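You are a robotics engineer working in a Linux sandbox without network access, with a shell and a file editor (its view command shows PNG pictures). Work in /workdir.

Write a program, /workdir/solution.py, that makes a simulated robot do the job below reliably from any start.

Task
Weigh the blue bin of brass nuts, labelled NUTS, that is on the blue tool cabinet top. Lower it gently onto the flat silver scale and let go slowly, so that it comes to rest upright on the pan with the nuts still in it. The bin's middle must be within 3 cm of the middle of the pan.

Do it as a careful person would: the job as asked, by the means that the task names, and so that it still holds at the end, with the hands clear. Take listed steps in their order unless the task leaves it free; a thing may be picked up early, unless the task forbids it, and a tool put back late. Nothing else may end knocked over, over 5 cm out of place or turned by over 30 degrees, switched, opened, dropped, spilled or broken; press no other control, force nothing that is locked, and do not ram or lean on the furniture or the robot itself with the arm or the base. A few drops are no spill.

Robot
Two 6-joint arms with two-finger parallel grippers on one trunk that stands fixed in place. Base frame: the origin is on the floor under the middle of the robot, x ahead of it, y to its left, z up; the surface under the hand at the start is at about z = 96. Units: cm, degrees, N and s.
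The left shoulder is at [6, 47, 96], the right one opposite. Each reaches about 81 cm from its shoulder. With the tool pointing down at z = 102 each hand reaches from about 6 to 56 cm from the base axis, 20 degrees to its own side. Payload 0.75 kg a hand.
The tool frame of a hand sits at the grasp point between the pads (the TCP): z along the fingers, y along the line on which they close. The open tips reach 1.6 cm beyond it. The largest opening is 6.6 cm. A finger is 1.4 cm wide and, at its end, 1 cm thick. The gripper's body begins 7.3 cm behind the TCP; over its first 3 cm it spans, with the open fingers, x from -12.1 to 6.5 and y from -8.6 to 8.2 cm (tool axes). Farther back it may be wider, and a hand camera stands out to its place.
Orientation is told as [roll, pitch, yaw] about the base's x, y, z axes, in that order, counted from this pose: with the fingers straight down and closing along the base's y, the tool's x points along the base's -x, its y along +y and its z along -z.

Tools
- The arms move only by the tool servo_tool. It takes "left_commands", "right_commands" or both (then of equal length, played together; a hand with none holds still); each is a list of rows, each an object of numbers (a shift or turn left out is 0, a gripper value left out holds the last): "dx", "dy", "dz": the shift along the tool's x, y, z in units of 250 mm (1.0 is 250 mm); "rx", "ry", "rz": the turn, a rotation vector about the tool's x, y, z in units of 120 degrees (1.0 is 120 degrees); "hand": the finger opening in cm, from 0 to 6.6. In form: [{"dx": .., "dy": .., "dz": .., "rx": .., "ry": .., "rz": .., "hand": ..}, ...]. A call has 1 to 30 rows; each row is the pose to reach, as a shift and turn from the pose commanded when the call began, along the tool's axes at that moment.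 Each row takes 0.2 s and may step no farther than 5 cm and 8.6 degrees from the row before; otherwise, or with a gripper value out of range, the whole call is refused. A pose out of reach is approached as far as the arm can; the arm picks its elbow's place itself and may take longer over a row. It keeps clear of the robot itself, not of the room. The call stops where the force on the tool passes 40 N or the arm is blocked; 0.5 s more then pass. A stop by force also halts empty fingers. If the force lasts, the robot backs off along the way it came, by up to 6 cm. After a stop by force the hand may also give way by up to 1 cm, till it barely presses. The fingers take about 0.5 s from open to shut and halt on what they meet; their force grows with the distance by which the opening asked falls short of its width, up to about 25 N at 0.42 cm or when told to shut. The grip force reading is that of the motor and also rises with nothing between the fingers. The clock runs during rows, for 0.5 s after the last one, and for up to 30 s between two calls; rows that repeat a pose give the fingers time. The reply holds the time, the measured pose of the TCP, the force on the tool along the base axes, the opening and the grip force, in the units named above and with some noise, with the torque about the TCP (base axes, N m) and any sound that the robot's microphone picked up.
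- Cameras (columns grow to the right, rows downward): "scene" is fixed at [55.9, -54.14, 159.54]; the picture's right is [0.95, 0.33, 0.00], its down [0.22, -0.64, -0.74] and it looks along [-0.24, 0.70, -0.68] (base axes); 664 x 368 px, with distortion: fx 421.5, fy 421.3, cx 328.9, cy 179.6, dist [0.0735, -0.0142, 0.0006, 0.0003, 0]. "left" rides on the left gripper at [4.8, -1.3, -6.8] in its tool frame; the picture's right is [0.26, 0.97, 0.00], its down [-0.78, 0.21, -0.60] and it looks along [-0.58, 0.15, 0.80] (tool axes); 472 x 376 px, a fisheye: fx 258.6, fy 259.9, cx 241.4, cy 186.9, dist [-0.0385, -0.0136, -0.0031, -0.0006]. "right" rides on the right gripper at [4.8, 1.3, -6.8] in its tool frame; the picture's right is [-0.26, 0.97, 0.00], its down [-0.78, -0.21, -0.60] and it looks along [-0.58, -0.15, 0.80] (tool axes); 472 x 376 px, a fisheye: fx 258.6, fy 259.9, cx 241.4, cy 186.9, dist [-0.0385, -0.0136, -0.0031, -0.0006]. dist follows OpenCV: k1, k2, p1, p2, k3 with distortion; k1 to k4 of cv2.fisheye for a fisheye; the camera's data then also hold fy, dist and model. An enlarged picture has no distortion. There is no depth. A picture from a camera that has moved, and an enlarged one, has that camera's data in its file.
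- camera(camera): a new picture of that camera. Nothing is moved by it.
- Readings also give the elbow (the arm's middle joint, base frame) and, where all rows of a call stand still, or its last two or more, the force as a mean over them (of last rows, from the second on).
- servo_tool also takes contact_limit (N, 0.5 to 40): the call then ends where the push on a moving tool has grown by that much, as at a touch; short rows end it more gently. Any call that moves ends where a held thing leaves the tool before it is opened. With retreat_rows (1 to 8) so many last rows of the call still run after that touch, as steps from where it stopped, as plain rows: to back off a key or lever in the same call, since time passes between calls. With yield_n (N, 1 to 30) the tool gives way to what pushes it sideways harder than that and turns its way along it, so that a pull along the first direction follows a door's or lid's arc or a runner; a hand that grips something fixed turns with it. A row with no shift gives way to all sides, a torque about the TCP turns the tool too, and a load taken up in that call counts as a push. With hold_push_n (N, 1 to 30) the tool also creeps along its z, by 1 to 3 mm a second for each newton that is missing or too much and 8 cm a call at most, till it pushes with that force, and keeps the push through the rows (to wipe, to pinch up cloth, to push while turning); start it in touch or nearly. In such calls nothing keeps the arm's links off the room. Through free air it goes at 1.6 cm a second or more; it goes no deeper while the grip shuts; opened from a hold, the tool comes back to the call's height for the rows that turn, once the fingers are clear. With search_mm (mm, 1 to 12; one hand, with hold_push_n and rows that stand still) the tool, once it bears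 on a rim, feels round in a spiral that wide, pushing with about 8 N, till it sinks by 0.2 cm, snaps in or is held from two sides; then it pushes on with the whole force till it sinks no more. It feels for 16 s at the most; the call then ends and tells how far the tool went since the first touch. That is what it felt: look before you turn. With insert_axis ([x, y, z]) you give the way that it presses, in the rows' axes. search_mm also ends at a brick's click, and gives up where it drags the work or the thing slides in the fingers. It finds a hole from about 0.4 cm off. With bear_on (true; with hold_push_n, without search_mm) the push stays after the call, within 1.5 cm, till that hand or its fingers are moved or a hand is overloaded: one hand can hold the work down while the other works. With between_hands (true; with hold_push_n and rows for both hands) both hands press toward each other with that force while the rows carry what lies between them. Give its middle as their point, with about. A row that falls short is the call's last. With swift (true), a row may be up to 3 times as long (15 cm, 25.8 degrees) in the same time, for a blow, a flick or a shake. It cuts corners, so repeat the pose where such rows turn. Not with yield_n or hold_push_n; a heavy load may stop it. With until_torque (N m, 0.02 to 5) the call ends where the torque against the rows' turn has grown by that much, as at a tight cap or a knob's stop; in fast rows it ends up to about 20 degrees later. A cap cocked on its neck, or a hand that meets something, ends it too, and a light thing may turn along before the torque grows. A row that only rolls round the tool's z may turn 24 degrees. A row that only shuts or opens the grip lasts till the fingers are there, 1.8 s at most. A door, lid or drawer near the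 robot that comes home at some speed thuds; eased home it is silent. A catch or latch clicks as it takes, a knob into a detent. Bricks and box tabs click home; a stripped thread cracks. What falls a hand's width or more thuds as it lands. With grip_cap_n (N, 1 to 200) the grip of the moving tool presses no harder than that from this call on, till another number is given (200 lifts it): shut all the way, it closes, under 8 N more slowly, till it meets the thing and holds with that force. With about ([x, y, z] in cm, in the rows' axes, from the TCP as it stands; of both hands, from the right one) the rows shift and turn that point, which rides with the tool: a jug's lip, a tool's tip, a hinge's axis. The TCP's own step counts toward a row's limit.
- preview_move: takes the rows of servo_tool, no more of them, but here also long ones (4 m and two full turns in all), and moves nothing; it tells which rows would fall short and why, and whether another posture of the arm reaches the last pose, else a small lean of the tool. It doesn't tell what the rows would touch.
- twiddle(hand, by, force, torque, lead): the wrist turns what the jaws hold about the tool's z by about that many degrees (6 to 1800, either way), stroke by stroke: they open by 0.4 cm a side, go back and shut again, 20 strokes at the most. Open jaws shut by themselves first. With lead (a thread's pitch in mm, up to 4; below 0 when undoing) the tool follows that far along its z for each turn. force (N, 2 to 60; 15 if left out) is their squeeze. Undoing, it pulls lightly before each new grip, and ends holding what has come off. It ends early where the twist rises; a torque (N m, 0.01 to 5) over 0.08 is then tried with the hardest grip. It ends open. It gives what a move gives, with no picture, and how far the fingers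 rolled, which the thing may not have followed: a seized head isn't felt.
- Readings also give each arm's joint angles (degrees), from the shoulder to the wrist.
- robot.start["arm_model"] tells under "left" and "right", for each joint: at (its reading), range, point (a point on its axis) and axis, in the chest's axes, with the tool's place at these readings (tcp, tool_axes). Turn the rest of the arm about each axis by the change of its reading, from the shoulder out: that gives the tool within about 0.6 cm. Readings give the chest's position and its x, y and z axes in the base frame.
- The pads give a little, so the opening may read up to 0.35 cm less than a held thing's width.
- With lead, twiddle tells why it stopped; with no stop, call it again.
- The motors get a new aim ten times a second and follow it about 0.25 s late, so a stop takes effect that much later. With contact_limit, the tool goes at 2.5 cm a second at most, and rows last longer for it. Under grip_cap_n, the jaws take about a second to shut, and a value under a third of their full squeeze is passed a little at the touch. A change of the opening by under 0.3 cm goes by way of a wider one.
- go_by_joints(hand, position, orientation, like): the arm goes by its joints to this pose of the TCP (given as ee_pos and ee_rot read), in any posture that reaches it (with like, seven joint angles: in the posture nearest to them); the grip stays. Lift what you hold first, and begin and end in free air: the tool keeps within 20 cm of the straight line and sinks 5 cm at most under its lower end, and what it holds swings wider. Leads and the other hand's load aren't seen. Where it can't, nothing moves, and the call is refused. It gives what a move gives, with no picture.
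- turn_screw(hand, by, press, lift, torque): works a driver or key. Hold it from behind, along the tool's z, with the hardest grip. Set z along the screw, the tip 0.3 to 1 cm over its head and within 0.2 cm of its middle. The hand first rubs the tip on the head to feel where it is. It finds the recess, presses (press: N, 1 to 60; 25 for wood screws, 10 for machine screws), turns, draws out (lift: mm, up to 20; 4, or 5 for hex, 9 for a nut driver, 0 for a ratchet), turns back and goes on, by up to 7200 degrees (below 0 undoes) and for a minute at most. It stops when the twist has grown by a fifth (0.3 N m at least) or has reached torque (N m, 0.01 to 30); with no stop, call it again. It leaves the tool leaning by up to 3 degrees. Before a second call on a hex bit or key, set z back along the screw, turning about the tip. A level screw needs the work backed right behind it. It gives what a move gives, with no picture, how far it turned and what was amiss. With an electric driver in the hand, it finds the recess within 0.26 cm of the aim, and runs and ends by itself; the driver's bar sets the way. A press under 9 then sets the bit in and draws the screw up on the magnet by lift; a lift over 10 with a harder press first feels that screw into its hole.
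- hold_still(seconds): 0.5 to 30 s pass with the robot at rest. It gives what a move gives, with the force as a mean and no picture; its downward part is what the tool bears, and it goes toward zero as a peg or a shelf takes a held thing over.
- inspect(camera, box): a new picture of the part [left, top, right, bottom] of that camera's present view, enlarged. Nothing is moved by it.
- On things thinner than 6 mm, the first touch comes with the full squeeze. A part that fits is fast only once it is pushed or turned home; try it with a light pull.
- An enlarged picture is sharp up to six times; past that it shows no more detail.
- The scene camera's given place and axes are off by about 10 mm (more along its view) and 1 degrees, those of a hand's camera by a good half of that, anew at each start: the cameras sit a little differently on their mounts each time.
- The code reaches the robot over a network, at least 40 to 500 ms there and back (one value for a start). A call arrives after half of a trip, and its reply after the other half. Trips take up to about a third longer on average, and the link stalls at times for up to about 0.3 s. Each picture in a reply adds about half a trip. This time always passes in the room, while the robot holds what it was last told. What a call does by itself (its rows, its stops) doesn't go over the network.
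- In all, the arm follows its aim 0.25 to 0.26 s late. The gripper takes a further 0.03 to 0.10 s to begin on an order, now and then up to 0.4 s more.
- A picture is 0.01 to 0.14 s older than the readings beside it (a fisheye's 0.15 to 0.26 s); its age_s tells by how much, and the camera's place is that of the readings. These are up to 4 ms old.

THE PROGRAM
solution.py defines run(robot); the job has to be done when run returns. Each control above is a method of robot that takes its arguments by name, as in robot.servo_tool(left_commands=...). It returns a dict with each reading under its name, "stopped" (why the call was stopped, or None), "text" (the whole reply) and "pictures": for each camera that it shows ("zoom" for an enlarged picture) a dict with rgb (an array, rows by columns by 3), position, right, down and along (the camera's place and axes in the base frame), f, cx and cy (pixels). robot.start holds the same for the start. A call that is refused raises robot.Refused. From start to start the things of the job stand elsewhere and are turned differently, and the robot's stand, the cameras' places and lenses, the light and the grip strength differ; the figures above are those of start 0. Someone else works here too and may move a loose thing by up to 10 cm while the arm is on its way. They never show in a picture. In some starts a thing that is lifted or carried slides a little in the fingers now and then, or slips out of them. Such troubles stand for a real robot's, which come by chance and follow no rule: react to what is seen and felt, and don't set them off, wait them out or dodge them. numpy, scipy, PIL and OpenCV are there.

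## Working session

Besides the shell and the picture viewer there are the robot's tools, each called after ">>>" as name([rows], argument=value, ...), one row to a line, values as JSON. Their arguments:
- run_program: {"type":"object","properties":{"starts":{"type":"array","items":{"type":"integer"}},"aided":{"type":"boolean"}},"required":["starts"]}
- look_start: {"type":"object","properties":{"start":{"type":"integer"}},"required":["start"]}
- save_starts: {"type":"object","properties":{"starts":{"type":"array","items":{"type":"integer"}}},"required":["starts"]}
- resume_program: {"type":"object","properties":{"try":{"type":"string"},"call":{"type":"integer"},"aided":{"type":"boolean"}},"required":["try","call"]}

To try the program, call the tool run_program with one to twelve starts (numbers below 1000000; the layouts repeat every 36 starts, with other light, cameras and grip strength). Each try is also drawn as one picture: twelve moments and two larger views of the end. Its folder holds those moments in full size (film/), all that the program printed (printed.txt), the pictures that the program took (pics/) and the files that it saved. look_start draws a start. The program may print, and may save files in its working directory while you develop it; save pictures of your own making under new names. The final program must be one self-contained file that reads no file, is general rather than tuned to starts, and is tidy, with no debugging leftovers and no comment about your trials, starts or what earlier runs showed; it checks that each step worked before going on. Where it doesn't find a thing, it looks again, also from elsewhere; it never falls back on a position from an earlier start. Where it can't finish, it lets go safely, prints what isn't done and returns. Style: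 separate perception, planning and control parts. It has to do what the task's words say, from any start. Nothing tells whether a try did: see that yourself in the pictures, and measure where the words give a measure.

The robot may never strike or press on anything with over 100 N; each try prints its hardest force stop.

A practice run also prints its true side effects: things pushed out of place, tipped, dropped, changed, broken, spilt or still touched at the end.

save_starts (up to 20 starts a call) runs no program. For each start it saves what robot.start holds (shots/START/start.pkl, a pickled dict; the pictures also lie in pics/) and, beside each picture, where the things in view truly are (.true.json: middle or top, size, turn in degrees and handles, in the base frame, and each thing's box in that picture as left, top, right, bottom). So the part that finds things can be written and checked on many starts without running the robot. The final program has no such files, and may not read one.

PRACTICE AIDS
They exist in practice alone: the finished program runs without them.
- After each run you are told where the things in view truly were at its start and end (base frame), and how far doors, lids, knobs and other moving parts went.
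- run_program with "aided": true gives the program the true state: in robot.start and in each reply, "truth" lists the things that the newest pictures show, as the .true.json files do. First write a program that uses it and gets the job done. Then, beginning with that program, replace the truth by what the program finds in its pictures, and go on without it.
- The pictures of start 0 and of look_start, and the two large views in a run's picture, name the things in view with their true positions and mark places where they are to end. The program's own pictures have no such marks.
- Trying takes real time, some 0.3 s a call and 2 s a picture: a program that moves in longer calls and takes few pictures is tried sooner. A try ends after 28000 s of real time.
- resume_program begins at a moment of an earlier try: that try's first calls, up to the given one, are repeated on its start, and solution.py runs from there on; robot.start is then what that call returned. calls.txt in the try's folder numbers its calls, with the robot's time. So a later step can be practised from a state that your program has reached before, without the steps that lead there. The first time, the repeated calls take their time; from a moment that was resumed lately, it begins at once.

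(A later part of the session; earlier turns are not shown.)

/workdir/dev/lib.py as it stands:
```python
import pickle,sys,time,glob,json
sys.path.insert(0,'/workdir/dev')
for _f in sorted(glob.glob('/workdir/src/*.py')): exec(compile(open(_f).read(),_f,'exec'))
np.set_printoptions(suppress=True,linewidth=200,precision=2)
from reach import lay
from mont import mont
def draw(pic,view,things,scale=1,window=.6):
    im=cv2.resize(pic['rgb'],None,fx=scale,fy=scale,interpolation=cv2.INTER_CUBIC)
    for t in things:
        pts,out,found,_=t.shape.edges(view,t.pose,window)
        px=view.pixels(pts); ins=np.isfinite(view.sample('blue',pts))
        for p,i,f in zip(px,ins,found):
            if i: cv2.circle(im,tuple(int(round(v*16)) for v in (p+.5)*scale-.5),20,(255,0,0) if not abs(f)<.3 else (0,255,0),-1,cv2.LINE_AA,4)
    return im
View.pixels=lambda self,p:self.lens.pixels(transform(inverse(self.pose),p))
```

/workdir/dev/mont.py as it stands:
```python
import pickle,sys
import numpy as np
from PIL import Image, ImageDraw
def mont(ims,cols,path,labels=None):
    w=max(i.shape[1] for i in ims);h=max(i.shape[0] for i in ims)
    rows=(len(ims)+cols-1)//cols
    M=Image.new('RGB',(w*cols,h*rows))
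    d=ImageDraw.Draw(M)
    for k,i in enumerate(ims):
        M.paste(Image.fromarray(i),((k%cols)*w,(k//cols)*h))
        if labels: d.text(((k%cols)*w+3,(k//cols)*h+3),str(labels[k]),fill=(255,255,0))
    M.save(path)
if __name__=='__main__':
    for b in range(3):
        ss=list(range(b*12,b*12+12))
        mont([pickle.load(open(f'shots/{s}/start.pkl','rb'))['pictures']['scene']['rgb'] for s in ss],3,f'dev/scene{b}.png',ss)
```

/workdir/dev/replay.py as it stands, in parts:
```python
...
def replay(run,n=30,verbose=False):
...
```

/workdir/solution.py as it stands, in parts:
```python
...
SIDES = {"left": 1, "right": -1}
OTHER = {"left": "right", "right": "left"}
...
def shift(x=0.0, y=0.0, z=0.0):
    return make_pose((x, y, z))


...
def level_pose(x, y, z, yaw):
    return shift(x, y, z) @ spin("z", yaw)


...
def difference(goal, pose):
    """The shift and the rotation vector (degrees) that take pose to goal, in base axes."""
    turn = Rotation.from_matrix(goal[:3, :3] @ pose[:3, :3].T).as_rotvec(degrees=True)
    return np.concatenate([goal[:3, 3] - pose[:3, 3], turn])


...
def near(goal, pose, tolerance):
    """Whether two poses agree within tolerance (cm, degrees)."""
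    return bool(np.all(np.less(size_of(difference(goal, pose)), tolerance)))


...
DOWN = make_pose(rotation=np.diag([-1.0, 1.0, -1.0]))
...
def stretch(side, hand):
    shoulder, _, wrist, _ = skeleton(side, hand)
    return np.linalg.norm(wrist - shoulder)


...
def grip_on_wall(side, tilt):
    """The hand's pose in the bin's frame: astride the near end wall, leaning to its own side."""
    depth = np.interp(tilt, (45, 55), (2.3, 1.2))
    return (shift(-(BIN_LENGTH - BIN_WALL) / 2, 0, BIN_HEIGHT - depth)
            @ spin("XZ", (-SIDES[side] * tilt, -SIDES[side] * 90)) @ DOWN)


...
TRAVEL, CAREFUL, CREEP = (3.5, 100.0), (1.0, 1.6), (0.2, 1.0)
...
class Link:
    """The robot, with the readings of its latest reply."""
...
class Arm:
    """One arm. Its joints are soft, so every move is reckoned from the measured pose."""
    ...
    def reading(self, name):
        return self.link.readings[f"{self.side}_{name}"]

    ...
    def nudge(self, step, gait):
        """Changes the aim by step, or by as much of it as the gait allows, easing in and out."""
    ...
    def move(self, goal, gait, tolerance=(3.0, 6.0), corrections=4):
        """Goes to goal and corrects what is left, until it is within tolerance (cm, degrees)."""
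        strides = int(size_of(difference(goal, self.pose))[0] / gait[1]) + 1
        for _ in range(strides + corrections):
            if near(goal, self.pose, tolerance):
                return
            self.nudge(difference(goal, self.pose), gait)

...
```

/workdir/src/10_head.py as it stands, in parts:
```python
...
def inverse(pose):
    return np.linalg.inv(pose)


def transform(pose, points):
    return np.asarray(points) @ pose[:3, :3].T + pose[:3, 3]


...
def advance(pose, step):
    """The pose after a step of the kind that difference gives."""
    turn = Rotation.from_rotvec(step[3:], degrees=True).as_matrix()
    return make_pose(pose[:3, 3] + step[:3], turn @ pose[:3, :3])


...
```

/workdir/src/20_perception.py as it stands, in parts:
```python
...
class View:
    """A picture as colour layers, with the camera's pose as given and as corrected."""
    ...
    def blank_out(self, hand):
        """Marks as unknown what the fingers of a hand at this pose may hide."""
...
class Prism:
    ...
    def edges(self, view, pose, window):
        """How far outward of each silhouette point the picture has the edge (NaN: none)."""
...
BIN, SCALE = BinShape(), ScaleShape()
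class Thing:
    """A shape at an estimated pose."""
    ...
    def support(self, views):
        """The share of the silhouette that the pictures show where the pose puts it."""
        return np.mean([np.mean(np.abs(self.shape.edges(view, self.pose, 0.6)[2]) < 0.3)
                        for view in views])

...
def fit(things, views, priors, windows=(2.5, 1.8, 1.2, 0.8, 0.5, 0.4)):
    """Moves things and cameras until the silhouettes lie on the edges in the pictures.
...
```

>>> run_program(starts=[222,21,30,6], aided=true)

```text
start 222: the program ran to its end; ended at 461 s after 227 calls; force stops 0; side effects: none; picture: runs/018_start222/film.png
truly, at the start (base frame, cm): blue parts bin middle [39.4, 15.9, 100.4], turned -90.0 degrees; kitchen scale pan top [41.8, -16.7, 97.8], turned -90.0 degrees; brass thumb nut middle [31.8, 13.6, 97.2], turned -80.0 degrees; kitchen scale tare button middle [31.4, -22.2, 97.9], slid to -0.0 (shut 0.0, open 0.2); brass thumb nut middle [35.4, 16.8, 97.2], turned -85.0 degrees; kitchen scale middle [40.0, -16.7, 96.9], turned -90.0 degrees; brass thumb nut middle [39.5, 18.6, 97.2], turned -96.0 degrees; top blue tool cabinet drawer middle [38.1, -7.0, 84.1], slid to 0.0 (shut 0.0, open 37.5); rubber stamp middle [50.0, -29.7, 99.9], turned -80.0 degrees; paint brush middle [39.0, 36.0, 90.8], turned -10.0 degrees; marker pen middle [60.0, 16.3, 96.9], turned -78.0 degrees; scrap tin middle [62.0, -13.7, 99.0], turned -90.0 degrees; ink pad middle [62.0, -28.7, 96.8], turned -90.0 degrees
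truly, at the end (base frame, cm): blue parts bin middle [39.4, 15.9, 100.4], turned -90.0 degrees; kitchen scale pan top [41.8, -16.7, 97.8], turned -90.0 degrees; kitchen scale tare button middle [31.4, -22.2, 97.9], slid to -0.0 (shut 0.0, open 0.2); measuring jug middle [38.0, 54.0, 97.2], turned -70.0 degrees; brass thumb nut middle [35.4, 16.8, 97.2], turned -85.0 degrees; brass thumb nut middle [39.5, 18.6, 97.2], turned -96.0 degrees; rubber stamp middle [50.0, -29.7, 99.9], turned -80.0 degrees; paint brush middle [39.0, 36.0, 90.8], turned -10.0 degrees; brass thumb nut middle [31.8, 13.6, 97.2], turned -80.0 degrees; kitchen scale middle [40.0, -16.7, 96.9], turned -90.0 degrees; distilled water jug middle [62.0, 40.0, 103.4], turned -90.0 degrees
truly, parts that move: kitchen scale tare button slides from 0 (shut) to 2 (open) mm: -0 at the start, -0 to -0 on the way, -0 at the end; top blue tool cabinet drawer slides from 0 (shut) to 375 (open) mm: 0 at the start, 0 to 0 on the way, 0 at the end; second blue tool cabinet drawer slides from 0 (shut) to 375 (open) mm: 0 at the start, 0 to 0 on the way, 0 at the end
left careful 54:25 55.5:28 57:31 58:33 59:34
left creep 54:26 55.5:27 57:27 58:32 59:35
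right careful 54:25 55.5:27 57:30 58:32 59:35
right creep 54:26 55.5:26 57:30 58:31 59:34

start 21: the program ran to its end; ended at 477 s after 229 calls; force stops 0; side effects: none; picture: runs/018_start21/film.png
truly, at the start (base frame, cm): blue parts bin middle [49.2, 20.0, 100.4], turned -90.0 degrees; kitchen scale pan top [46.8, -5.1, 97.8], turned -90.0 degrees; kitchen scale tare button middle [36.4, -10.6, 97.9], slid to -0.0 (shut 0.0, open 0.2); brass thumb nut middle [41.6, 17.7, 97.2], turned -80.0 degrees; brass thumb nut middle [45.2, 20.9, 97.2], turned -85.0 degrees; kitchen scale middle [45.0, -5.1, 96.9], turned -90.0 degrees; brass thumb nut middle [49.3, 22.7, 97.2], turned -96.0 degrees; rubber stamp middle [55.0, -18.1, 99.9], turned -80.0 degrees; top blue tool cabinet drawer middle [43.1, 3.0, 84.1], slid to 0.0 (shut 0.0, open 37.5); paint brush middle [44.0, 46.0, 90.8], turned -10.0 degrees; marker pen middle [65.0, 27.9, 96.9], turned -78.0 degrees; ink pad middle [67.0, -17.1, 96.8], turned -90.0 degrees; scrap tin middle [67.0, -2.1, 99.0], turned -90.0 degrees
truly, at the end (base frame, cm): blue parts bin middle [49.2, 20.0, 100.4], turned -90.0 degrees; kitchen scale pan top [46.8, -5.1, 97.8], turned -90.0 degrees; brass thumb nut middle [41.6, 17.7, 97.2], turned -80.0 degrees; brass thumb nut middle [45.2, 20.9, 97.2], turned -85.0 degrees; paint brush middle [44.0, 46.0, 90.8], turned -10.0 degrees; kitchen scale tare button middle [36.4, -10.6, 97.9], slid to -0.0 (shut 0.0, open 0.2); brass thumb nut middle [49.3, 22.7, 97.2], turned -96.0 degrees; measuring jug middle [43.0, 64.0, 97.2], turned -70.0 degrees; lid middle [67.0, 50.0, 116.0], turned -90.0 degrees; rubber stamp middle [55.0, -18.1, 99.9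], turned -80.0 degrees
truly, parts that move: kitchen scale tare button slides from 0 (shut) to 2 (open) mm: -0 at the start, -0 to -0 on the way, -0 at the end; top blue tool cabinet drawer slides from 0 (shut) to 375 (open) mm: 0 at the start, 0 to 0 on the way, 0 at the end; second blue tool cabinet drawer slides from 0 (shut) to 375 (open) mm: 0 at the start, 0 to 0 on the way, 0 at the end
left careful 54:26 55.5:28 57:32 58:34 59:35
left creep 54:26 55.5:30 57:31 58:34 59:37
right careful 54:23 55.5:26 57:28 58:31 59:34
right creep 54:25 55.5:26 57:29 58:29 59:32

start 30: the program ran to its end; ended at 458 s after 219 calls; force stops 0; side effects: none; picture: runs/018_start30/film.png
truly, at the start (base frame, cm): blue parts bin middle [48.0, 21.0, 100.4], turned -90.0 degrees; kitchen scale pan top [46.8, -3.6, 97.8], turned -90.0 degrees; kitchen scale tare button middle [36.4, -9.1, 97.9], slid to -0.0 (shut 0.0, open 0.2); brass thumb nut middle [40.4, 18.7, 97.2], turned -80.0 degrees; brass thumb nut middle [44.0, 21.9, 97.2], turned -85.0 degrees; kitchen scale middle [45.0, -3.6, 96.9], turned -90.0 degrees; brass thumb nut middle [48.1, 23.7, 97.2], turned -96.0 degrees; rubber stamp middle [55.0, -16.6, 99.9], turned -80.0 degrees; top blue tool cabinet drawer middle [43.1, 3.0, 84.1], slid to 0.0 (shut 0.0, open 37.5); paint brush middle [44.0, 46.0, 90.8], turned -10.0 degrees; marker pen middle [65.0, 29.4, 96.9], turned -78.0 degrees; ink pad middle [67.0, -15.6, 96.8], turned -90.0 degrees; scrap tin middle [67.0, -0.6, 99.0], turned -90.0 degrees
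truly, at the end (base frame, cm): blue parts bin middle [48.0, 21.0, 100.4], turned -90.0 degrees; kitchen scale pan top [46.8, -3.6, 97.8], turned -90.0 degrees; brass thumb nut middle [40.4, 18.7, 97.2], turned -80.0 degrees; brass thumb nut middle [44.0, 21.9, 97.2], turned -85.0 degrees; brass thumb nut middle [48.1, 23.7, 97.2], turned -96.0 degrees; paint brush middle [44.0, 46.0, 90.8], turned -10.0 degrees; kitchen scale tare button middle [36.4, -9.1, 97.9], slid to -0.0 (shut 0.0, open 0.2); measuring jug middle [43.0, 64.0, 97.2], turned -70.0 degrees
truly, parts that move: kitchen scale tare button slides from 0 (shut) to 2 (open) mm: -0 at the start, -0 to -0 on the way, -0 at the end; top blue tool cabinet drawer slides from 0 (shut) to 375 (open) mm: 0 at the start, 0 to 0 on the way, 0 at the end; second blue tool cabinet drawer slides from 0 (shut) to 375 (open) mm: 0 at the start, 0 to 0 on the way, 0 at the end
left careful 54:27 55.5:28 57:30 58:33 59:37
left creep 54:24 55.5:29 57:31 58:35 59:38
right careful 54:26 55.5:27 57:30 58:34 59:36
right creep 54:25 55.5:27 57:26 58:33 59:34

start 6: the program ran to its end; ended at 459 s after 227 calls; force stops 0; side effects: none; picture: runs/018_start6/film.png
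truly, at the start (base frame, cm): blue parts bin middle [39.4, 15.9, 100.4], turned -90.0 degrees; kitchen scale pan top [41.8, -16.7, 97.8], turned -90.0 degrees; kitchen scale tare button middle [31.4, -22.2, 97.9], slid to -0.0 (shut 0.0, open 0.2); kitchen scale middle [40.0, -16.7, 96.9], turned -90.0 degrees; measuring jug middle [38.0, 54.0, 97.2], turned -70.0 degrees; rubber stamp middle [50.0, -29.7, 99.9], turned -80.0 degrees; top blue tool cabinet drawer middle [38.1, -7.0, 84.1], slid to 0.0 (shut 0.0, open 37.5); blue polishing cloth middle [50.3, 75.3, 90.1]; brass thumb nut middle [35.4, 16.8, 97.2], turned -85.0 degrees; brass thumb nut middle [39.5, 18.6, 97.2], turned -96.0 degrees; scrap tin middle [62.0, -13.7, 99.0], turned -90.0 degrees; paint brush middle [39.0, 36.0, 90.8], turned -10.0 degrees; lid middle [64.0, 57.5, 100.6], turned -90.0 degrees; ink pad middle [62.0, -28.7, 96.8], turned -90.0 degrees; parts wash tub middle [64.0, 57.5, 95.4], turned -90.0 degrees; desk lamp middle [52.1, 95.0, 112.8], turned -90.0 degrees
truly, at the end (base frame, cm): blue parts bin middle [39.4, 15.9, 100.4], turned -90.0 degrees; kitchen scale pan top [41.8, -16.7, 97.8], turned -90.0 degrees; kitchen scale tare button middle [31.4, -22.2, 97.9], slid to -0.0 (shut 0.0, open 0.2); measuring jug middle [38.0, 54.0, 97.2], turned -70.0 degrees; rubber stamp middle [50.0, -29.7, 99.9], turned -80.0 degrees; paint brush middle [39.0, 36.0, 90.8], turned -10.0 degrees; lid middle [62.0, 40.0, 116.0], turned -90.0 degrees; kitchen scale middle [40.0, -16.7, 96.9], turned -90.0 degrees; distilled water jug middle [62.0, 40.0, 103.4], turned -90.0 degrees
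truly, parts that move: kitchen scale tare button slides from 0 (shut) to 2 (open) mm: -0 at the start, -0 to -0 on the way, -0 at the end; top blue tool cabinet drawer slides from 0 (shut) to 375 (open) mm: 0 at the start, 0 to 0 on the way, 0 at the end; second blue tool cabinet drawer slides from 0 (shut) to 375 (open) mm: 0 at the start, 0 to 0 on the way, 0 at the end
left careful 54:25 55.5:28 57:30 58:26 59:35
left creep 54:24 55.5:29 57:28 58:32 59:36
right careful 54:25 55.5:26 57:26 58:31 59:35
right creep 54:26 55.5:27 57:29 58:31 59:33
```

```bash
cd /workdir && cat src/*.py > solution.py && cat >> solution.py <<'E'


def within_reach(side, hand):
    return hand


def run(robot):
    link = Link(robot)
    arms = {s: Arm(link, s) for s in SIDES}
    for side in SIDES:
        k = SIDES[side]
        other = arms[OTHER[side]]
        other.move(shift(25, -k * 40, 125) @ DOWN, TRAVEL)
        arm = arms[side]
        for x in (40, 52):
            def at(d):
                base = level_pose(x, 0, 104, 0) @ grip_on_wall(side, 48)
                ys = np.linspace(-30, 30, 1201)
                y = min(ys, key=lambda y: abs(stretch(side, shift(y=y) @ base) - d))
                return shift(y=y) @ base
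            arm.move(shift(z=6) @ at(48), TRAVEL)
            out = []
            for d in (56, 57, 58, 58.5, 59, 59.5):
                stops, top = 0, 0
                for e in (0, -2.5, 0, -2.5):
                    for _ in range(4):
                        goal = shift(z=e) @ at(d)
                        if near(goal, arm.pose, (0.5, 1.5)):
                            break
                        try:
                            arm.nudge(difference(goal, arm.pose), CAREFUL)
                        except Setback:
                            stops += 1
                        top = max(top, np.linalg.norm(arm.reading("force")))
                    if e == 0:
                        elbow = arm.reading("joint angles")[3]
                out.append(f"{d}(e{elbow:.0f}):{top:.0f}" + "!" * stops)
            print(side, x, *out)
        arm.move(shift(25, k * 40, 125) @ DOWN, TRAVEL)
E
python -c "import ast;ast.parse(open('solution.py').read())"
```

```text
(no output)
```

>>> run_program(starts=[222,21,30], aided=true)

```text
start 222: the program ran to its end; ended at 408 s after 264 calls; force stops 0; side effects: none; picture: runs/019_start222/film.png
truly, at the start (base frame, cm): blue parts bin middle [39.4, 15.9, 100.4], turned -90.0 degrees; kitchen scale pan top [41.8, -16.7, 97.8], turned -90.0 degrees; brass thumb nut middle [31.8, 13.6, 97.2], turned -80.0 degrees; kitchen scale tare button middle [31.4, -22.2, 97.9], slid to -0.0 (shut 0.0, open 0.2); brass thumb nut middle [35.4, 16.8, 97.2], turned -85.0 degrees; kitchen scale middle [40.0, -16.7, 96.9], turned -90.0 degrees; brass thumb nut middle [39.5, 18.6, 97.2], turned -96.0 degrees; top blue tool cabinet drawer middle [38.1, -7.0, 84.1], slid to 0.0 (shut 0.0, open 37.5); rubber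 stamp middle [50.0, -29.7, 99.9], turned -80.0 degrees; paint brush middle [39.0, 36.0, 90.8], turned -10.0 degrees; marker pen middle [60.0, 16.3, 96.9], turned -78.0 degrees; scrap tin middle [62.0, -13.7, 99.0], turned -90.0 degrees; ink pad middle [62.0, -28.7, 96.8], turned -90.0 degrees
truly, at the end (base frame, cm): blue parts bin middle [39.4, 15.9, 100.4], turned -90.0 degrees; kitchen scale pan top [41.8, -16.7, 97.8], turned -90.0 degrees; kitchen scale tare button middle [31.4, -22.2, 97.9], slid to -0.0 (shut 0.0, open 0.2); measuring jug middle [38.0, 54.0, 97.2], turned -70.0 degrees; brass thumb nut middle [35.4, 16.8, 97.2], turned -85.0 degrees; rubber stamp middle [50.0, -29.7, 99.9], turned -80.0 degrees; brass thumb nut middle [39.5, 18.6, 97.2], turned -96.0 degrees; paint brush middle [39.0, 36.0, 90.8], turned -10.0 degrees; brass thumb nut middle [31.8, 13.6, 97.2], turned -80.0 degrees; kitchen scale middle [40.0, -16.7, 96.9], turned -90.0 degrees; distilled water jug middle [62.0, 40.0, 103.4], turned -90.0 degrees
truly, parts that move: kitchen scale tare button slides from 0 (shut) to 2 (open) mm: -0 at the start, -0 to -0 on the way, -0 at the end; top blue tool cabinet drawer slides from 0 (shut) to 375 (open) mm: 0 at the start, 0 to 0 on the way, 0 at the end; second blue tool cabinet drawer slides from 0 (shut) to 375 (open) mm: 0 at the start, 0 to 0 on the way, 0 at the end
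left 40 56(e56):28 57(e52):30 58(e45):34 58.5(e40):33 59(e37):35 59.5(e38):37
left 52 56(e57):27 57(e50):29 58(e45):31 58.5(e41):34 59(e37):35 59.5(e32):39
right 40 56(e56):28 57(e51):31 58(e45):32 58.5(e44):35 59(e38):36 59.5(e32):38
right 52 56(e56):27 57(e51):29 58(e48):32 58.5(e45):35 59(e38):34 59.5(e33):38

start 21: the program ran to its end; ended at 401 s after 251 calls; force stops 3, the hardest at 40 N; side effects: none; picture: runs/019_start21/film.png
truly, at the start (base frame, cm): blue parts bin middle [49.2, 20.0, 100.4], turned -90.0 degrees; kitchen scale pan top [46.8, -5.1, 97.8], turned -90.0 degrees; kitchen scale tare button middle [36.4, -10.6, 97.9], slid to -0.0 (shut 0.0, open 0.2); brass thumb nut middle [41.6, 17.7, 97.2], turned -80.0 degrees; brass thumb nut middle [45.2, 20.9, 97.2], turned -85.0 degrees; kitchen scale middle [45.0, -5.1, 96.9], turned -90.0 degrees; brass thumb nut middle [49.3, 22.7, 97.2], turned -96.0 degrees; rubber stamp middle [55.0, -18.1, 99.9], turned -80.0 degrees; top blue tool cabinet drawer middle [43.1, 3.0, 84.1], slid to 0.0 (shut 0.0, open 37.5); paint brush middle [44.0, 46.0, 90.8], turned -10.0 degrees; marker pen middle [65.0, 27.9, 96.9], turned -78.0 degrees; ink pad middle [67.0, -17.1, 96.8], turned -90.0 degrees; scrap tin middle [67.0, -2.1, 99.0], turned -90.0 degrees
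truly, at the end (base frame, cm): blue parts bin middle [49.2, 20.0, 100.4], turned -90.0 degrees; kitchen scale pan top [46.8, -5.1, 97.8], turned -90.0 degrees; brass thumb nut middle [41.6, 17.7, 97.2], turned -80.0 degrees; brass thumb nut middle [45.2, 20.9, 97.2], turned -85.0 degrees; paint brush middle [44.0, 46.0, 90.8], turned -10.0 degrees; kitchen scale tare button middle [36.4, -10.6, 97.9], slid to -0.0 (shut 0.0, open 0.2); brass thumb nut middle [49.3, 22.7, 97.2], turned -96.0 degrees; measuring jug middle [43.0, 64.0, 97.2], turned -70.0 degrees; lid middle [67.0, 50.0, 116.0], turned -90.0 degrees; rubber stamp middle [55.0, -18.1, 99.9], turned -80.0 degrees
truly, parts that move: kitchen scale tare button slides from 0 (shut) to 2 (open) mm: -0 at the start, -0 to -0 on the way, -0 at the end; top blue tool cabinet drawer slides from 0 (shut) to 375 (open) mm: 0 at the start, 0 to 0 on the way, 0 at the end; second blue tool cabinet drawer slides from 0 (shut) to 375 (open) mm: 0 at the start, 0 to 0 on the way, 0 at the end
left 40 56(e57):29 57(e51):32 58(e44):36 58.5(e41):37 59(e37):39 59.5(e31):39!!!
left 52 56(e56):27 57(e53):31 58(e47):33 58.5(e41):36 59(e37):37 59.5(e33):39
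right 40 56(e56):26 57(e51):28 58(e44):30 58.5(e42):31 59(e37):36 59.5(e37):39
right 52 56(e56):24 57(e50):27 58(e45):29 58.5(e41):31 59(e39):34 59.5(e33):36

start 30: the program ran to its end; ended at 403 s after 255 calls; force stops 2, the hardest at 40 N; side effects: none; picture: runs/019_start30/film.png
truly, at the start (base frame, cm): blue parts bin middle [48.0, 21.0, 100.4], turned -90.0 degrees; kitchen scale pan top [46.8, -3.6, 97.8], turned -90.0 degrees; kitchen scale tare button middle [36.4, -9.1, 97.9], slid to -0.0 (shut 0.0, open 0.2); brass thumb nut middle [40.4, 18.7, 97.2], turned -80.0 degrees; brass thumb nut middle [44.0, 21.9, 97.2], turned -85.0 degrees; kitchen scale middle [45.0, -3.6, 96.9], turned -90.0 degrees; brass thumb nut middle [48.1, 23.7, 97.2], turned -96.0 degrees; rubber stamp middle [55.0, -16.6, 99.9], turned -80.0 degrees; top blue tool cabinet drawer middle [43.1, 3.0, 84.1], slid to 0.0 (shut 0.0, open 37.5); paint brush middle [44.0, 46.0, 90.8], turned -10.0 degrees; marker pen middle [65.0, 29.4, 96.9], turned -78.0 degrees; ink pad middle [67.0, -15.6, 96.8], turned -90.0 degrees; scrap tin middle [67.0, -0.6, 99.0], turned -90.0 degrees
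truly, at the end (base frame, cm): blue parts bin middle [48.0, 21.0, 100.4], turned -90.0 degrees; kitchen scale pan top [46.8, -3.6, 97.8], turned -90.0 degrees; brass thumb nut middle [40.4, 18.7, 97.2], turned -80.0 degrees; brass thumb nut middle [44.0, 21.9, 97.2], turned -85.0 degrees; brass thumb nut middle [48.1, 23.7, 97.2], turned -96.0 degrees; paint brush middle [44.0, 46.0, 90.8], turned -10.0 degrees; kitchen scale tare button middle [36.4, -9.1, 97.9], slid to -0.0 (shut 0.0, open 0.2); measuring jug middle [43.0, 64.0, 97.2], turned -70.0 degrees
truly, parts that move: kitchen scale tare button slides from 0 (shut) to 2 (open) mm: -0 at the start, -0 to -0 on the way, -0 at the end; top blue tool cabinet drawer slides from 0 (shut) to 375 (open) mm: 0 at the start, 0 to 0 on the way, 0 at the end; second blue tool cabinet drawer slides from 0 (shut) to 375 (open) mm: 0 at the start, 0 to 0 on the way, 0 at the end
left 40 56(e57):29 57(e50):32 58(e45):34 58.5(e41):36 59(e38):38 59.5(e33):40!!
left 52 56(e56):27 57(e51):31 58(e45):35 58.5(e41):37 59(e37):38 59.5(e33):38
right 40 56(e57):28 57(e52):32 58(e48):33 58.5(e41):35 59(e37):36 59.5(e32):39
right 52 56(e56):27 57(e51):30 58(e44):32 58.5(e41):34 59(e42):32 59.5(e34):38
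```

```bash
cd /workdir && cat dev/zo.py | head -30; cat dev/replay.py | head -30; cat > dev/t_222.py <<'E'
exec(open('/workdir/dev/lib.py').read())
from PIL import Image
R=pickle.load(open('runs/017_start222/rec.pkl','rb'))
ims=[]
for k in (1,2):
    r=R[k]
    for (c,p),pose in zip(r['pics'],r['poses']):
        if c=='right': continue
        v=View(c,p); v.pose=pose
        if r['kind']=='follow': v.blank_out(r['args'][1])
        im=draw(p,v,[Thing(BIN,r['bin']),Thing(SCALE,r['scale'])],1); print(im.shape)
        ims.append(cv2.resize(im,(640,int(640*im.shape[0]/im.shape[1]))))
H=max(i.shape[0] for i in ims); ims=[np.pad(i,((0,H-i.shape[0]),(0,0),(0,0))) for i in ims]
Image.fromarray(np.vstack([np.hstack(ims[:2]),np.hstack(ims[2:])])).save('dev/m.png')
E
python dev/t_222.py
```

```text
exec(open('/workdir/dev/lib.py').read())
ims=[];lab=[]
for a in sys.argv[1:]:
    run,k,cam=a.split(':'); r=pickle.load(open(f'runs/{run}/rec.pkl','rb'))[int(k)]
    for (c,pic),P in zip(r['pics'],r['poses']):
        if c[0] not in cam: continue
        v=View(c,pic); v.pose=P
        px=v.pixels(transform(r['bin'],BOX)); mid=(px.min(0)+px.max(0))/2; sc=min(560/np.ptp(px[:,0]),340/np.ptp(px[:,1]))*.85
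        M=np.array([[sc,0,320-sc*mid[0]],[0,sc,200-sc*mid[1]]])
        im=cv2.warpAffine(pic['rgb'],M,(640,400),flags=cv2.INTER_CUBIC)
        pts,out,found,_=BIN.edges(v,r['bin'],.6)
        for p,f in list(zip(v.pixels(pts),found))[::2]:
            cv2.circle(im,tuple(int(round(q*16)) for q in M@[*p,1]),22,(255,0,0) if not abs(f)<.3 else (0,255,0),-1,cv2.LINE_AA,4)
        ims.append(im); lab.append(f'{run} {k} {c}')
mont(ims,3,'dev/m.png',lab)
exec(open('/workdir/dev/lib.py').read())
MASK=True
def truth(r):
    b,p=r['truth'].get('blue parts bin'),r['truth'].get('kitchen scale pan')
    return b,p
def replay(run,n=30,verbose=False):
    R=pickle.load(open(f'runs/{run}/rec.pkl','rb'))[:n]; T=Tracker(); E=[]
    for k,r in enumerate(R):
        views=[View(*p) for p in r['pics']]
        if r['kind']=='survey':
            ok=T.survey(views)
            if k: continue
        else:
            vs=T.recall(views); [v.blank_out(r['args'][1]) for v in vs if len(r['args'])>2 and MASK]; T.bin=refit(BIN,r['args'][0],vs,LOOSE)
        b,p=truth(r); rel=inverse(T.scale.pose)@T.bin.pose
        tr=transform(inverse(level_pose(*p['top'],p['yaw']+90)),b['centre'])
        e=[*(transform(rel,[0,0,4.4])-tr),(yaw_of(rel)-b['yaw']+p['yaw']+90)%180-90,tilt_of(rel)-b['tilt'],corner_heights(T.bin.pose).min()-b['foot_top_z'][0]]
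        E.append([np.hypot(*tr[:2])<6,*e])
        if verbose: print(k,np.array(E[-1]))
    E=np.array(E,float); A,B=E[E[:,0]==0,1:],E[E[:,0]==1,1:]
    print(run,'way rms',np.sqrt((A**2).mean(0)),'| landing mean',B.mean(0),'max',np.abs(B).max(0),flush=True)
if __name__=='__main__':
    exec(sys.argv[1])
    for run in sys.argv[2:]: replay(run)
(472, 472, 3)
(370, 664, 3)
(472, 472, 3)
(370, 664, 3)
```

View /workdir/dev/m.png

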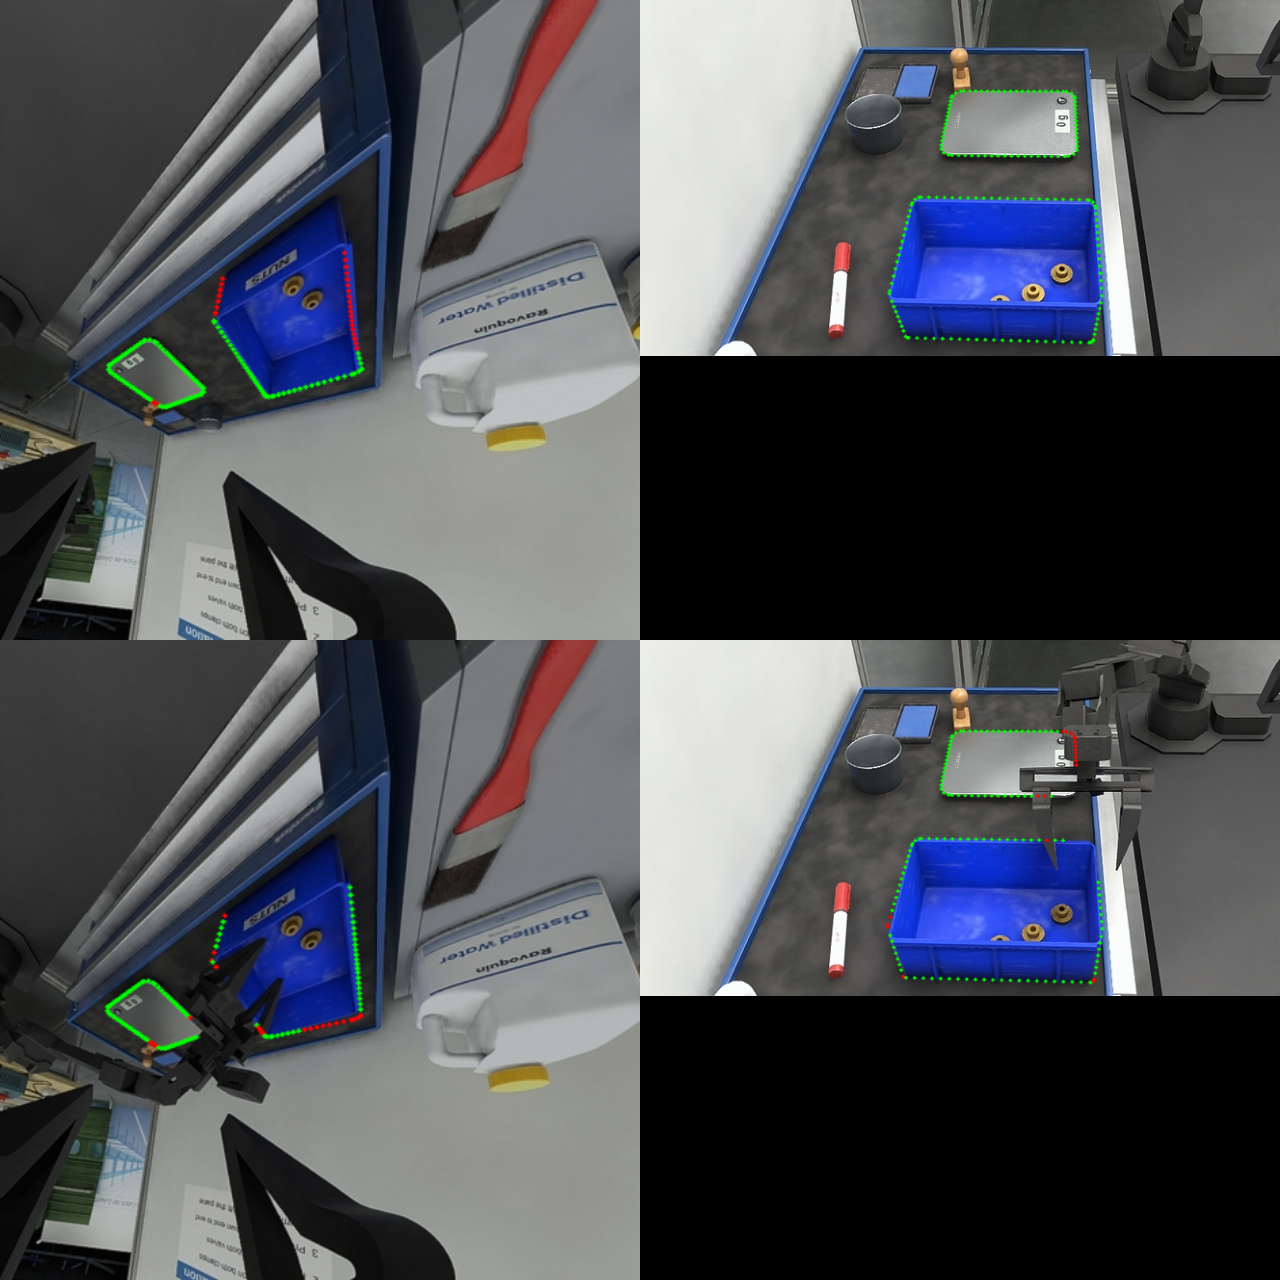

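```bash
cd /workdir && cat > dev/t_222b.py <<'E'
exec(open('/workdir/dev/lib.py').read())
R=pickle.load(open('runs/017_start222/rec.pkl','rb'))
for k in (0,1,3):
    r=R[k]; things=[Thing(BIN,r['bin']),Thing(SCALE,r['scale'])]
    for (c,p),pose in zip(r['pics'],r['poses']):
        v=View(c,p); v.pose=pose
        print(k,c,'corr',difference(pose,v.given),[round(t.support([v]),2) for t in things], 'f',round(p['f']),p['cx'],p['cy'], 'age',p.get('age_s'))
        if c!='left': continue
        for sp,w in (((.6,)*3+(2.5,)*3,(1.8,1.2,.8,.5,.4)),((2,)*3+(5,)*3,(1.8,1.2,.8,.5,.4)),((5,)*3+(10,)*3,(2.5,2.5,1.8,1.8,1.2,1.2,.8,.5,.4))):
            v.pose=pose; fit(things,[v],{v:(v.given,sp)},w)
            print('    ',sp[0],difference(v.pose,v.given),[round(t.support([v]),2) for t in things])
        f=BIN.edges(v,r['bin'],1.2)[2]; print(np.round(f,1))
E
python dev/t_222b.py
```

```text
0 left corr [-1.11 -0.43 -0.67  0.35 -1.51 -3.86] [np.float64(0.52), np.float64(1.0)] f 259 241.4 186.9 age 0.201
     0.6 [-1.09 -0.43 -0.65  0.35 -1.47 -3.88] [np.float64(0.52), np.float64(1.0)]
     2 [-1.52 -0.84 -1.04  0.53 -2.15 -3.33] [np.float64(0.56), np.float64(1.0)]
     5 [-1.56 -0.88 -1.08  0.55 -2.21 -3.28] [np.float64(0.56), np.float64(1.0)]
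[-0.1 -0.1 -0.1 -0.1 -0.1 -0.1 -0.2  nan  nan  nan  nan  nan  nan  nan  nan  nan  nan  nan  nan  nan  nan  nan  nan  nan  nan  nan  nan  nan  nan  nan  nan  nan  nan  nan  nan  nan  nan  nan  nan
  nan -0.2 -0.2 -0.2 -0.2 -0.1 -0.   0.1  0.1  0.   0.   0.4  0.2  0.  -0.  -0.  -0.  -0.   0.3  0.2  0.  -0.  -0.  -0.1 -0.1  0.2  0.1 -0.  -0.1  0.1  0.1  0.1  0.1  0.1  0.1  0.1  0.1  0.1  0.1
  0.1  0.1 -0.  -0.  -0.  -0.1  nan  nan  nan  nan  nan  nan  nan -0.  -0.1 -0.2 -0.1 -0.2 -0.4 -0.2]
0 right corr [ 0.27 -0.39 -0.01  0.16  1.63 -1.83] [np.float64(0.83), np.float64(0.96)] f 232 342.3 328.6 age 0.204
0 scene corr [ 1.09  1.14  1.15 -0.24 -1.28  1.07] [np.float64(1.0), np.float64(1.0)] f 626 391.8 122.7 age 0.019
1 left corr [-0.23  0.05 -0.08 -0.81 -1.67 -3.65] [np.float64(0.47), np.float64(0.96)] f 163 122.4 349.2 age 0.186
     0.6 [-0.22  0.06 -0.06 -0.79 -1.65 -3.67] [np.float64(0.47), np.float64(0.95)]
     2 [-1.23 -0.2  -0.61 -0.75 -2.7  -3.2 ] [np.float64(0.53), np.float64(0.95)]
     5 [-1.31 -0.19 -0.82 -0.79 -2.92 -3.24] [np.float64(0.54), np.float64(0.96)]
[-0.  -0.1 -0.2  0.8  0.8  0.8  0.8  0.8  0.8  0.8  0.8  0.8  0.8  0.8  0.8  0.8  0.8  0.8  nan  nan  nan  nan  nan  nan  nan  nan  nan  nan  nan  nan  nan  nan  nan  nan  nan  nan  nan  nan  nan
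  nan  nan -0.9 -0.9 -0.8 -0.   0.   0.   0.   0.   0.   0.   0.   0.   0.   0.   0.   0.   0.  -0.   0.   0.   0.   0.   0.   0.   0.  -0.  -0.  -0.   0.   0.   0.   0.  -0.  -0.  -0.  -0.  -0.
  0.  -0.  -0.  -0.  -0.  -0.   0.7  0.6  0.5  0.4  0.3  0.1  0.1 -0.2 -0.2 -0.2 -0.2 -0.2 -0.2 -0.1]
1 right corr [ 0.27 -0.39 -0.01  0.16  1.63 -1.83] [np.float64(0.66), np.float64(0.96)] f 174 373.7 373.7 age 0.205
1 scene corr [ 1.09  1.14  1.15 -0.24 -1.28  1.07] [np.float64(1.0), np.float64(1.0)] f 622 395.8 124.4 age 0.043
3 left corr [-0.21  0.05 -0.08 -0.81 -1.67 -3.65] [np.float64(0.48), np.float64(0.85)] f 164 120.5 351.1 age 0.208
     0.6 [-0.22  0.02 -0.13 -0.89 -1.74 -3.52] [np.float64(0.48), np.float64(0.96)]
     2 [-0.88 -0.11 -0.7  -0.9  -2.61 -3.32] [np.float64(0.54), np.float64(0.95)]
     5 [-0.98 -0.11 -0.91 -0.93 -2.85 -3.36] [np.float64(0.56), np.float64(0.96)]
[-0.  -0.2 -0.3  0.5  0.6  0.5  0.5  0.6  0.6  0.6  0.6  0.6  0.6  0.6  0.6  0.6  0.6  0.6  nan  nan  nan  nan  nan  nan  nan  nan  nan  nan  nan  nan  nan  nan  nan  nan  nan  nan  nan  nan  nan
  nan  nan  nan  nan  nan -0.  -0.   0.  -0.   0.  -0.   0.   0.   0.   0.   0.   0.   0.   0.   0.   0.   0.   0.   0.   0.   0.1  0.1  0.  -0.  -0.   0.   0.   0.   0.  -0.  -0.  -0.  -0.  -0.
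  0.  -0.  -0.  -0.  -0.  -0.   0.4  0.4  0.3  0.2  0.1  0.  -0.1 -0.3 -0.3 -0.3 -0.3 -0.3 -0.2 -0.2]
3 right corr [ 0.28 -0.39 -0.01  0.16  1.63 -1.83] [np.float64(0.64), np.float64(1.0)] f 175 376.0 376.0 age 0.208
3 scene corr [ 1.09  1.14  1.15 -0.24 -1.28  1.07] [np.float64(1.0), np.float64(1.0)] f 622 395.8 124.4 age 0.043
```

```bash
cd /workdir && cat > dev/t_222c.py <<'E'
exec(open('/workdir/dev/lib.py').read())
R=pickle.load(open('runs/017_start222/rec.pkl','rb'))
rng=np.random.default_rng(0)
r=R[1]; things=[Thing(BIN,r['bin']),Thing(SCALE,r['scale'])]
(c,p),pose=r['pics'][0],r['poses'][0]
v=View(c,p); res=[]
for i in range(60):
    v.pose=advance(pose,rng.normal(size=6)*[1,1,1,1.5,1.5,1.5])
    fit(things,[v],{v:(v.given,(2,)*3+(5,)*3)})
    res.append((round(things[0].support([v]),2),round(things[1].support([v]),2),tuple(difference(v.pose,v.given).round(1))))
for x in sorted(res,reverse=True)[:8]: print(np.array([x[0],x[1],*x[2]]))
v.pose=pose
pts,out,f,_=BIN.edges(v,r['bin'],1.2)
cam=transform(inverse(v.pose),pts)
ang=np.degrees(np.arctan2(np.hypot(cam[:,0],cam[:,1]),cam[:,2]))
loc=transform(inverse(r['bin']),pts)
for a,b,g in list(zip(loc,ang,f))[::3]: print(a.round(1),round(b),np.round(g,2))
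E
python dev/t_222c.py
```

```text
[ 0.64  0.11 -1.3  -1.8   1.1   3.   -1.3  -4.  ]
[ 0.6   0.08 -1.2  -2.9   1.6   5.   -0.8  -4.2 ]
[ 0.54  0.96 -1.1  -0.1  -0.7  -0.8  -2.6  -3.3 ]
[ 0.54  0.95 -1.1  -0.2  -0.6  -0.8  -2.7  -3.3 ]
[ 0.54  0.95 -1.1  -0.2  -0.6  -0.8  -2.7  -3.3 ]
[ 0.54  0.95 -1.1  -0.2  -0.6  -0.8  -2.7  -3.3 ]
[ 0.54  0.95 -1.1  -0.2  -0.6  -0.8  -2.7  -3.3 ]
[ 0.54  0.95 -1.1  -0.2  -0.6  -0.8  -2.7  -3.3 ]
[11.7  6.9  8.8] 44 -0.0
[10.8  7.   0.2] 47 0.74
[7.7 7.  0.2] 48 0.76
[4.6 7.  0.2] 49 0.77
[1.5 7.  0.3] 50 0.79
[-1.5  7.   0.3] 51 0.82
[-4.6  7.   0.2] 53 nan
[-7.7  7.   0.2] 54 nan
[-10.8   7.    0.2] 56 nan
[-11.3   6.6   0.3] 56 nan
[-11.3   4.5   0.3] 54 nan
[-11.3   1.5   0.2] 51 nan
[-11.3  -1.5   0.2] 48 nan
[-11.3  -4.5   0.2] 46 nan
[-11.3  -6.6   0.3] 44 nan
[-10.7  -7.9   8.8] 36 -0.13
[-7.7 -7.9  8.8] 34 0.03
[-4.6 -7.9  8.8] 33 0.02
[-1.5 -7.9  8.8] 32 0.01
[ 1.5 -7.9  8.8] 31 -0.0
[ 4.6 -7.9  8.8] 30 -0.01
[ 7.7 -7.9  8.8] 30 -0.01
[10.7 -7.9  8.8] 30 -0.05
[11.7 -6.9  8.8] 31 -0.02
[11.8 -4.5  8.8] 33 0.01
[11.8 -1.5  8.8] 36 -0.0
[11.8  1.5  8.8] 39 0.03
[11.7  4.5  8.8] 42 0.03
[10.8  7.1  1.3] 47 0.64
[10.8  7.4  4.5] 46 0.31
[10.9  7.8  7.7] 45 0.0
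[-11.1  -7.2   3.5] 41 -0.42
[-11.2  -7.5   6.7] 38 -0.45
```

```bash
cd /workdir && cp -r src old/src_v3 && ls runs | grep -E '^01[35]' | tr '\n' ' ' && cat > dev/t_rep.sh <<'E'
cd /workdir
for r in 017_start222 013_start6 013_start10 013_start11 013_start12 013_start15 013_start16 013_start18 013_start19 013_start20 013_start21 013_start23 013_start25; do echo $r; done | xargs -P 4 -n 1 python dev/replay.py "pass" | sort
E
nproc; time sh dev/t_rep.sh
```

```text
013_start10 013_start11 013_start12 013_start15 013_start16 013_start18 013_start19 013_start20 013_start21 013_start23 013_start25 013_start6 015_start100 015_start72 015_start73 015_start74 015_start79 015_start81 015_start83 015_start85 015_start86 015_start90 2
013_start10 way rms [0.11 0.12 0.05 0.2  0.72 0.16] | landing mean [ 0.09  0.01 -0.11  0.33  0.47 -0.12] max [0.11 0.01 0.14 0.76 0.81 0.18]
013_start11 way rms [0.17 0.21 0.13 0.43 0.72 0.1 ] | landing mean [-0.    0.11  0.16 -0.26  0.26  0.08] max [0.06 0.18 0.25 0.54 0.92 0.32]
013_start12 way rms [0.05 0.11 0.09 0.72 0.91 0.12] | landing mean [ 0.01  0.03  0.02 -0.68  0.86 -0.07] max [0.02 0.03 0.06 0.95 1.16 0.17]
013_start15 way rms [0.27 0.54 0.14 0.55 0.52 0.15] | landing mean [ 0.02  0.05  0.03 -0.18  1.01 -0.18] max [0.04 0.09 0.04 0.32 2.34 0.35]
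013_start16 way rms [0.09 0.09 0.07 0.42 0.73 0.08] | landing mean [ 0.1  -0.05  0.08 -0.35 -0.11  0.02] max [0.12 0.09 0.1  0.67 0.22 0.12]
013_start18 way rms [0.13 0.3  0.09 0.2  0.42 0.06] | landing mean [0.05 0.24 0.18 0.17 0.24 0.13] max [0.07 0.25 0.19 0.62 0.25 0.14]
013_start19 way rms [0.07 0.26 0.14 0.61 0.95 0.23] | landing mean [ 0.09  0.19  0.04  0.5   0.76 -0.01] max [0.12 0.22 0.09 0.65 1.62 0.15]
013_start20 way rms [0.05 0.11 0.1  0.34 0.65 0.08] | landing mean [-0.    0.03  0.09 -0.13 -0.16  0.03] max [0.01 0.06 0.09 0.3  0.8  0.08]
013_start21 way rms [0.12 0.23 0.06 0.28 0.63 0.15] | landing mean [ 0.11  0.12 -0.   -0.19 -0.15  0.01] max [0.12 0.12 0.05 0.47 0.48 0.04]
013_start23 way rms [0.03 0.2  0.03 0.4  0.42 0.05] | landing mean [-0.02  0.09  0.05 -0.3  -0.41  0.1 ] max [0.03 0.11 0.09 0.61 0.55 0.21]
013_start25 way rms [0.04 0.13 0.06 0.22 0.77 0.07] | landing mean [ 0.    0.14 -0.07  0.18 -0.59 -0.02] max [0.02 0.16 0.15 0.37 0.77 0.03]
013_start6 way rms [0.15 0.03 0.09 0.72 1.02 0.08] | landing mean [-0.04  0.1   0.21 -0.6   0.34  0.08] max [0.05 0.11 0.24 0.77 1.26 0.18]/workdir/dev/replay.py:21: RuntimeWarning: Mean of empty slice.
  print(run,'way rms',np.sqrt((A**2).mean(0)),'| landing mean',B.mean(0),'max',np.abs(B).max(0),flush=True)
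numpy/_core/_methods.py:136: RuntimeWarning: invalid value encountered in divide
  ret = um.true_divide(
Traceback (most recent call last):
  File "/workdir/dev/replay.py", line 24, in <module>
    for run in sys.argv[2:]: replay(run)
                             ~~~~~~^^^^^
  File "/workdir/dev/replay.py", line 21, in replay
    print(run,'way rms',np.sqrt((A**2).mean(0)),'| landing mean',B.mean(0),'max',np.abs(B).max(0),flush=True)
                                                                                 ~~~~~~~~~~~~~^^^
ValueError: zero-size array to reduction operation maximum which has no identity

real	1m34.226s
user	2m58.802s
sys	0m4.637s
```

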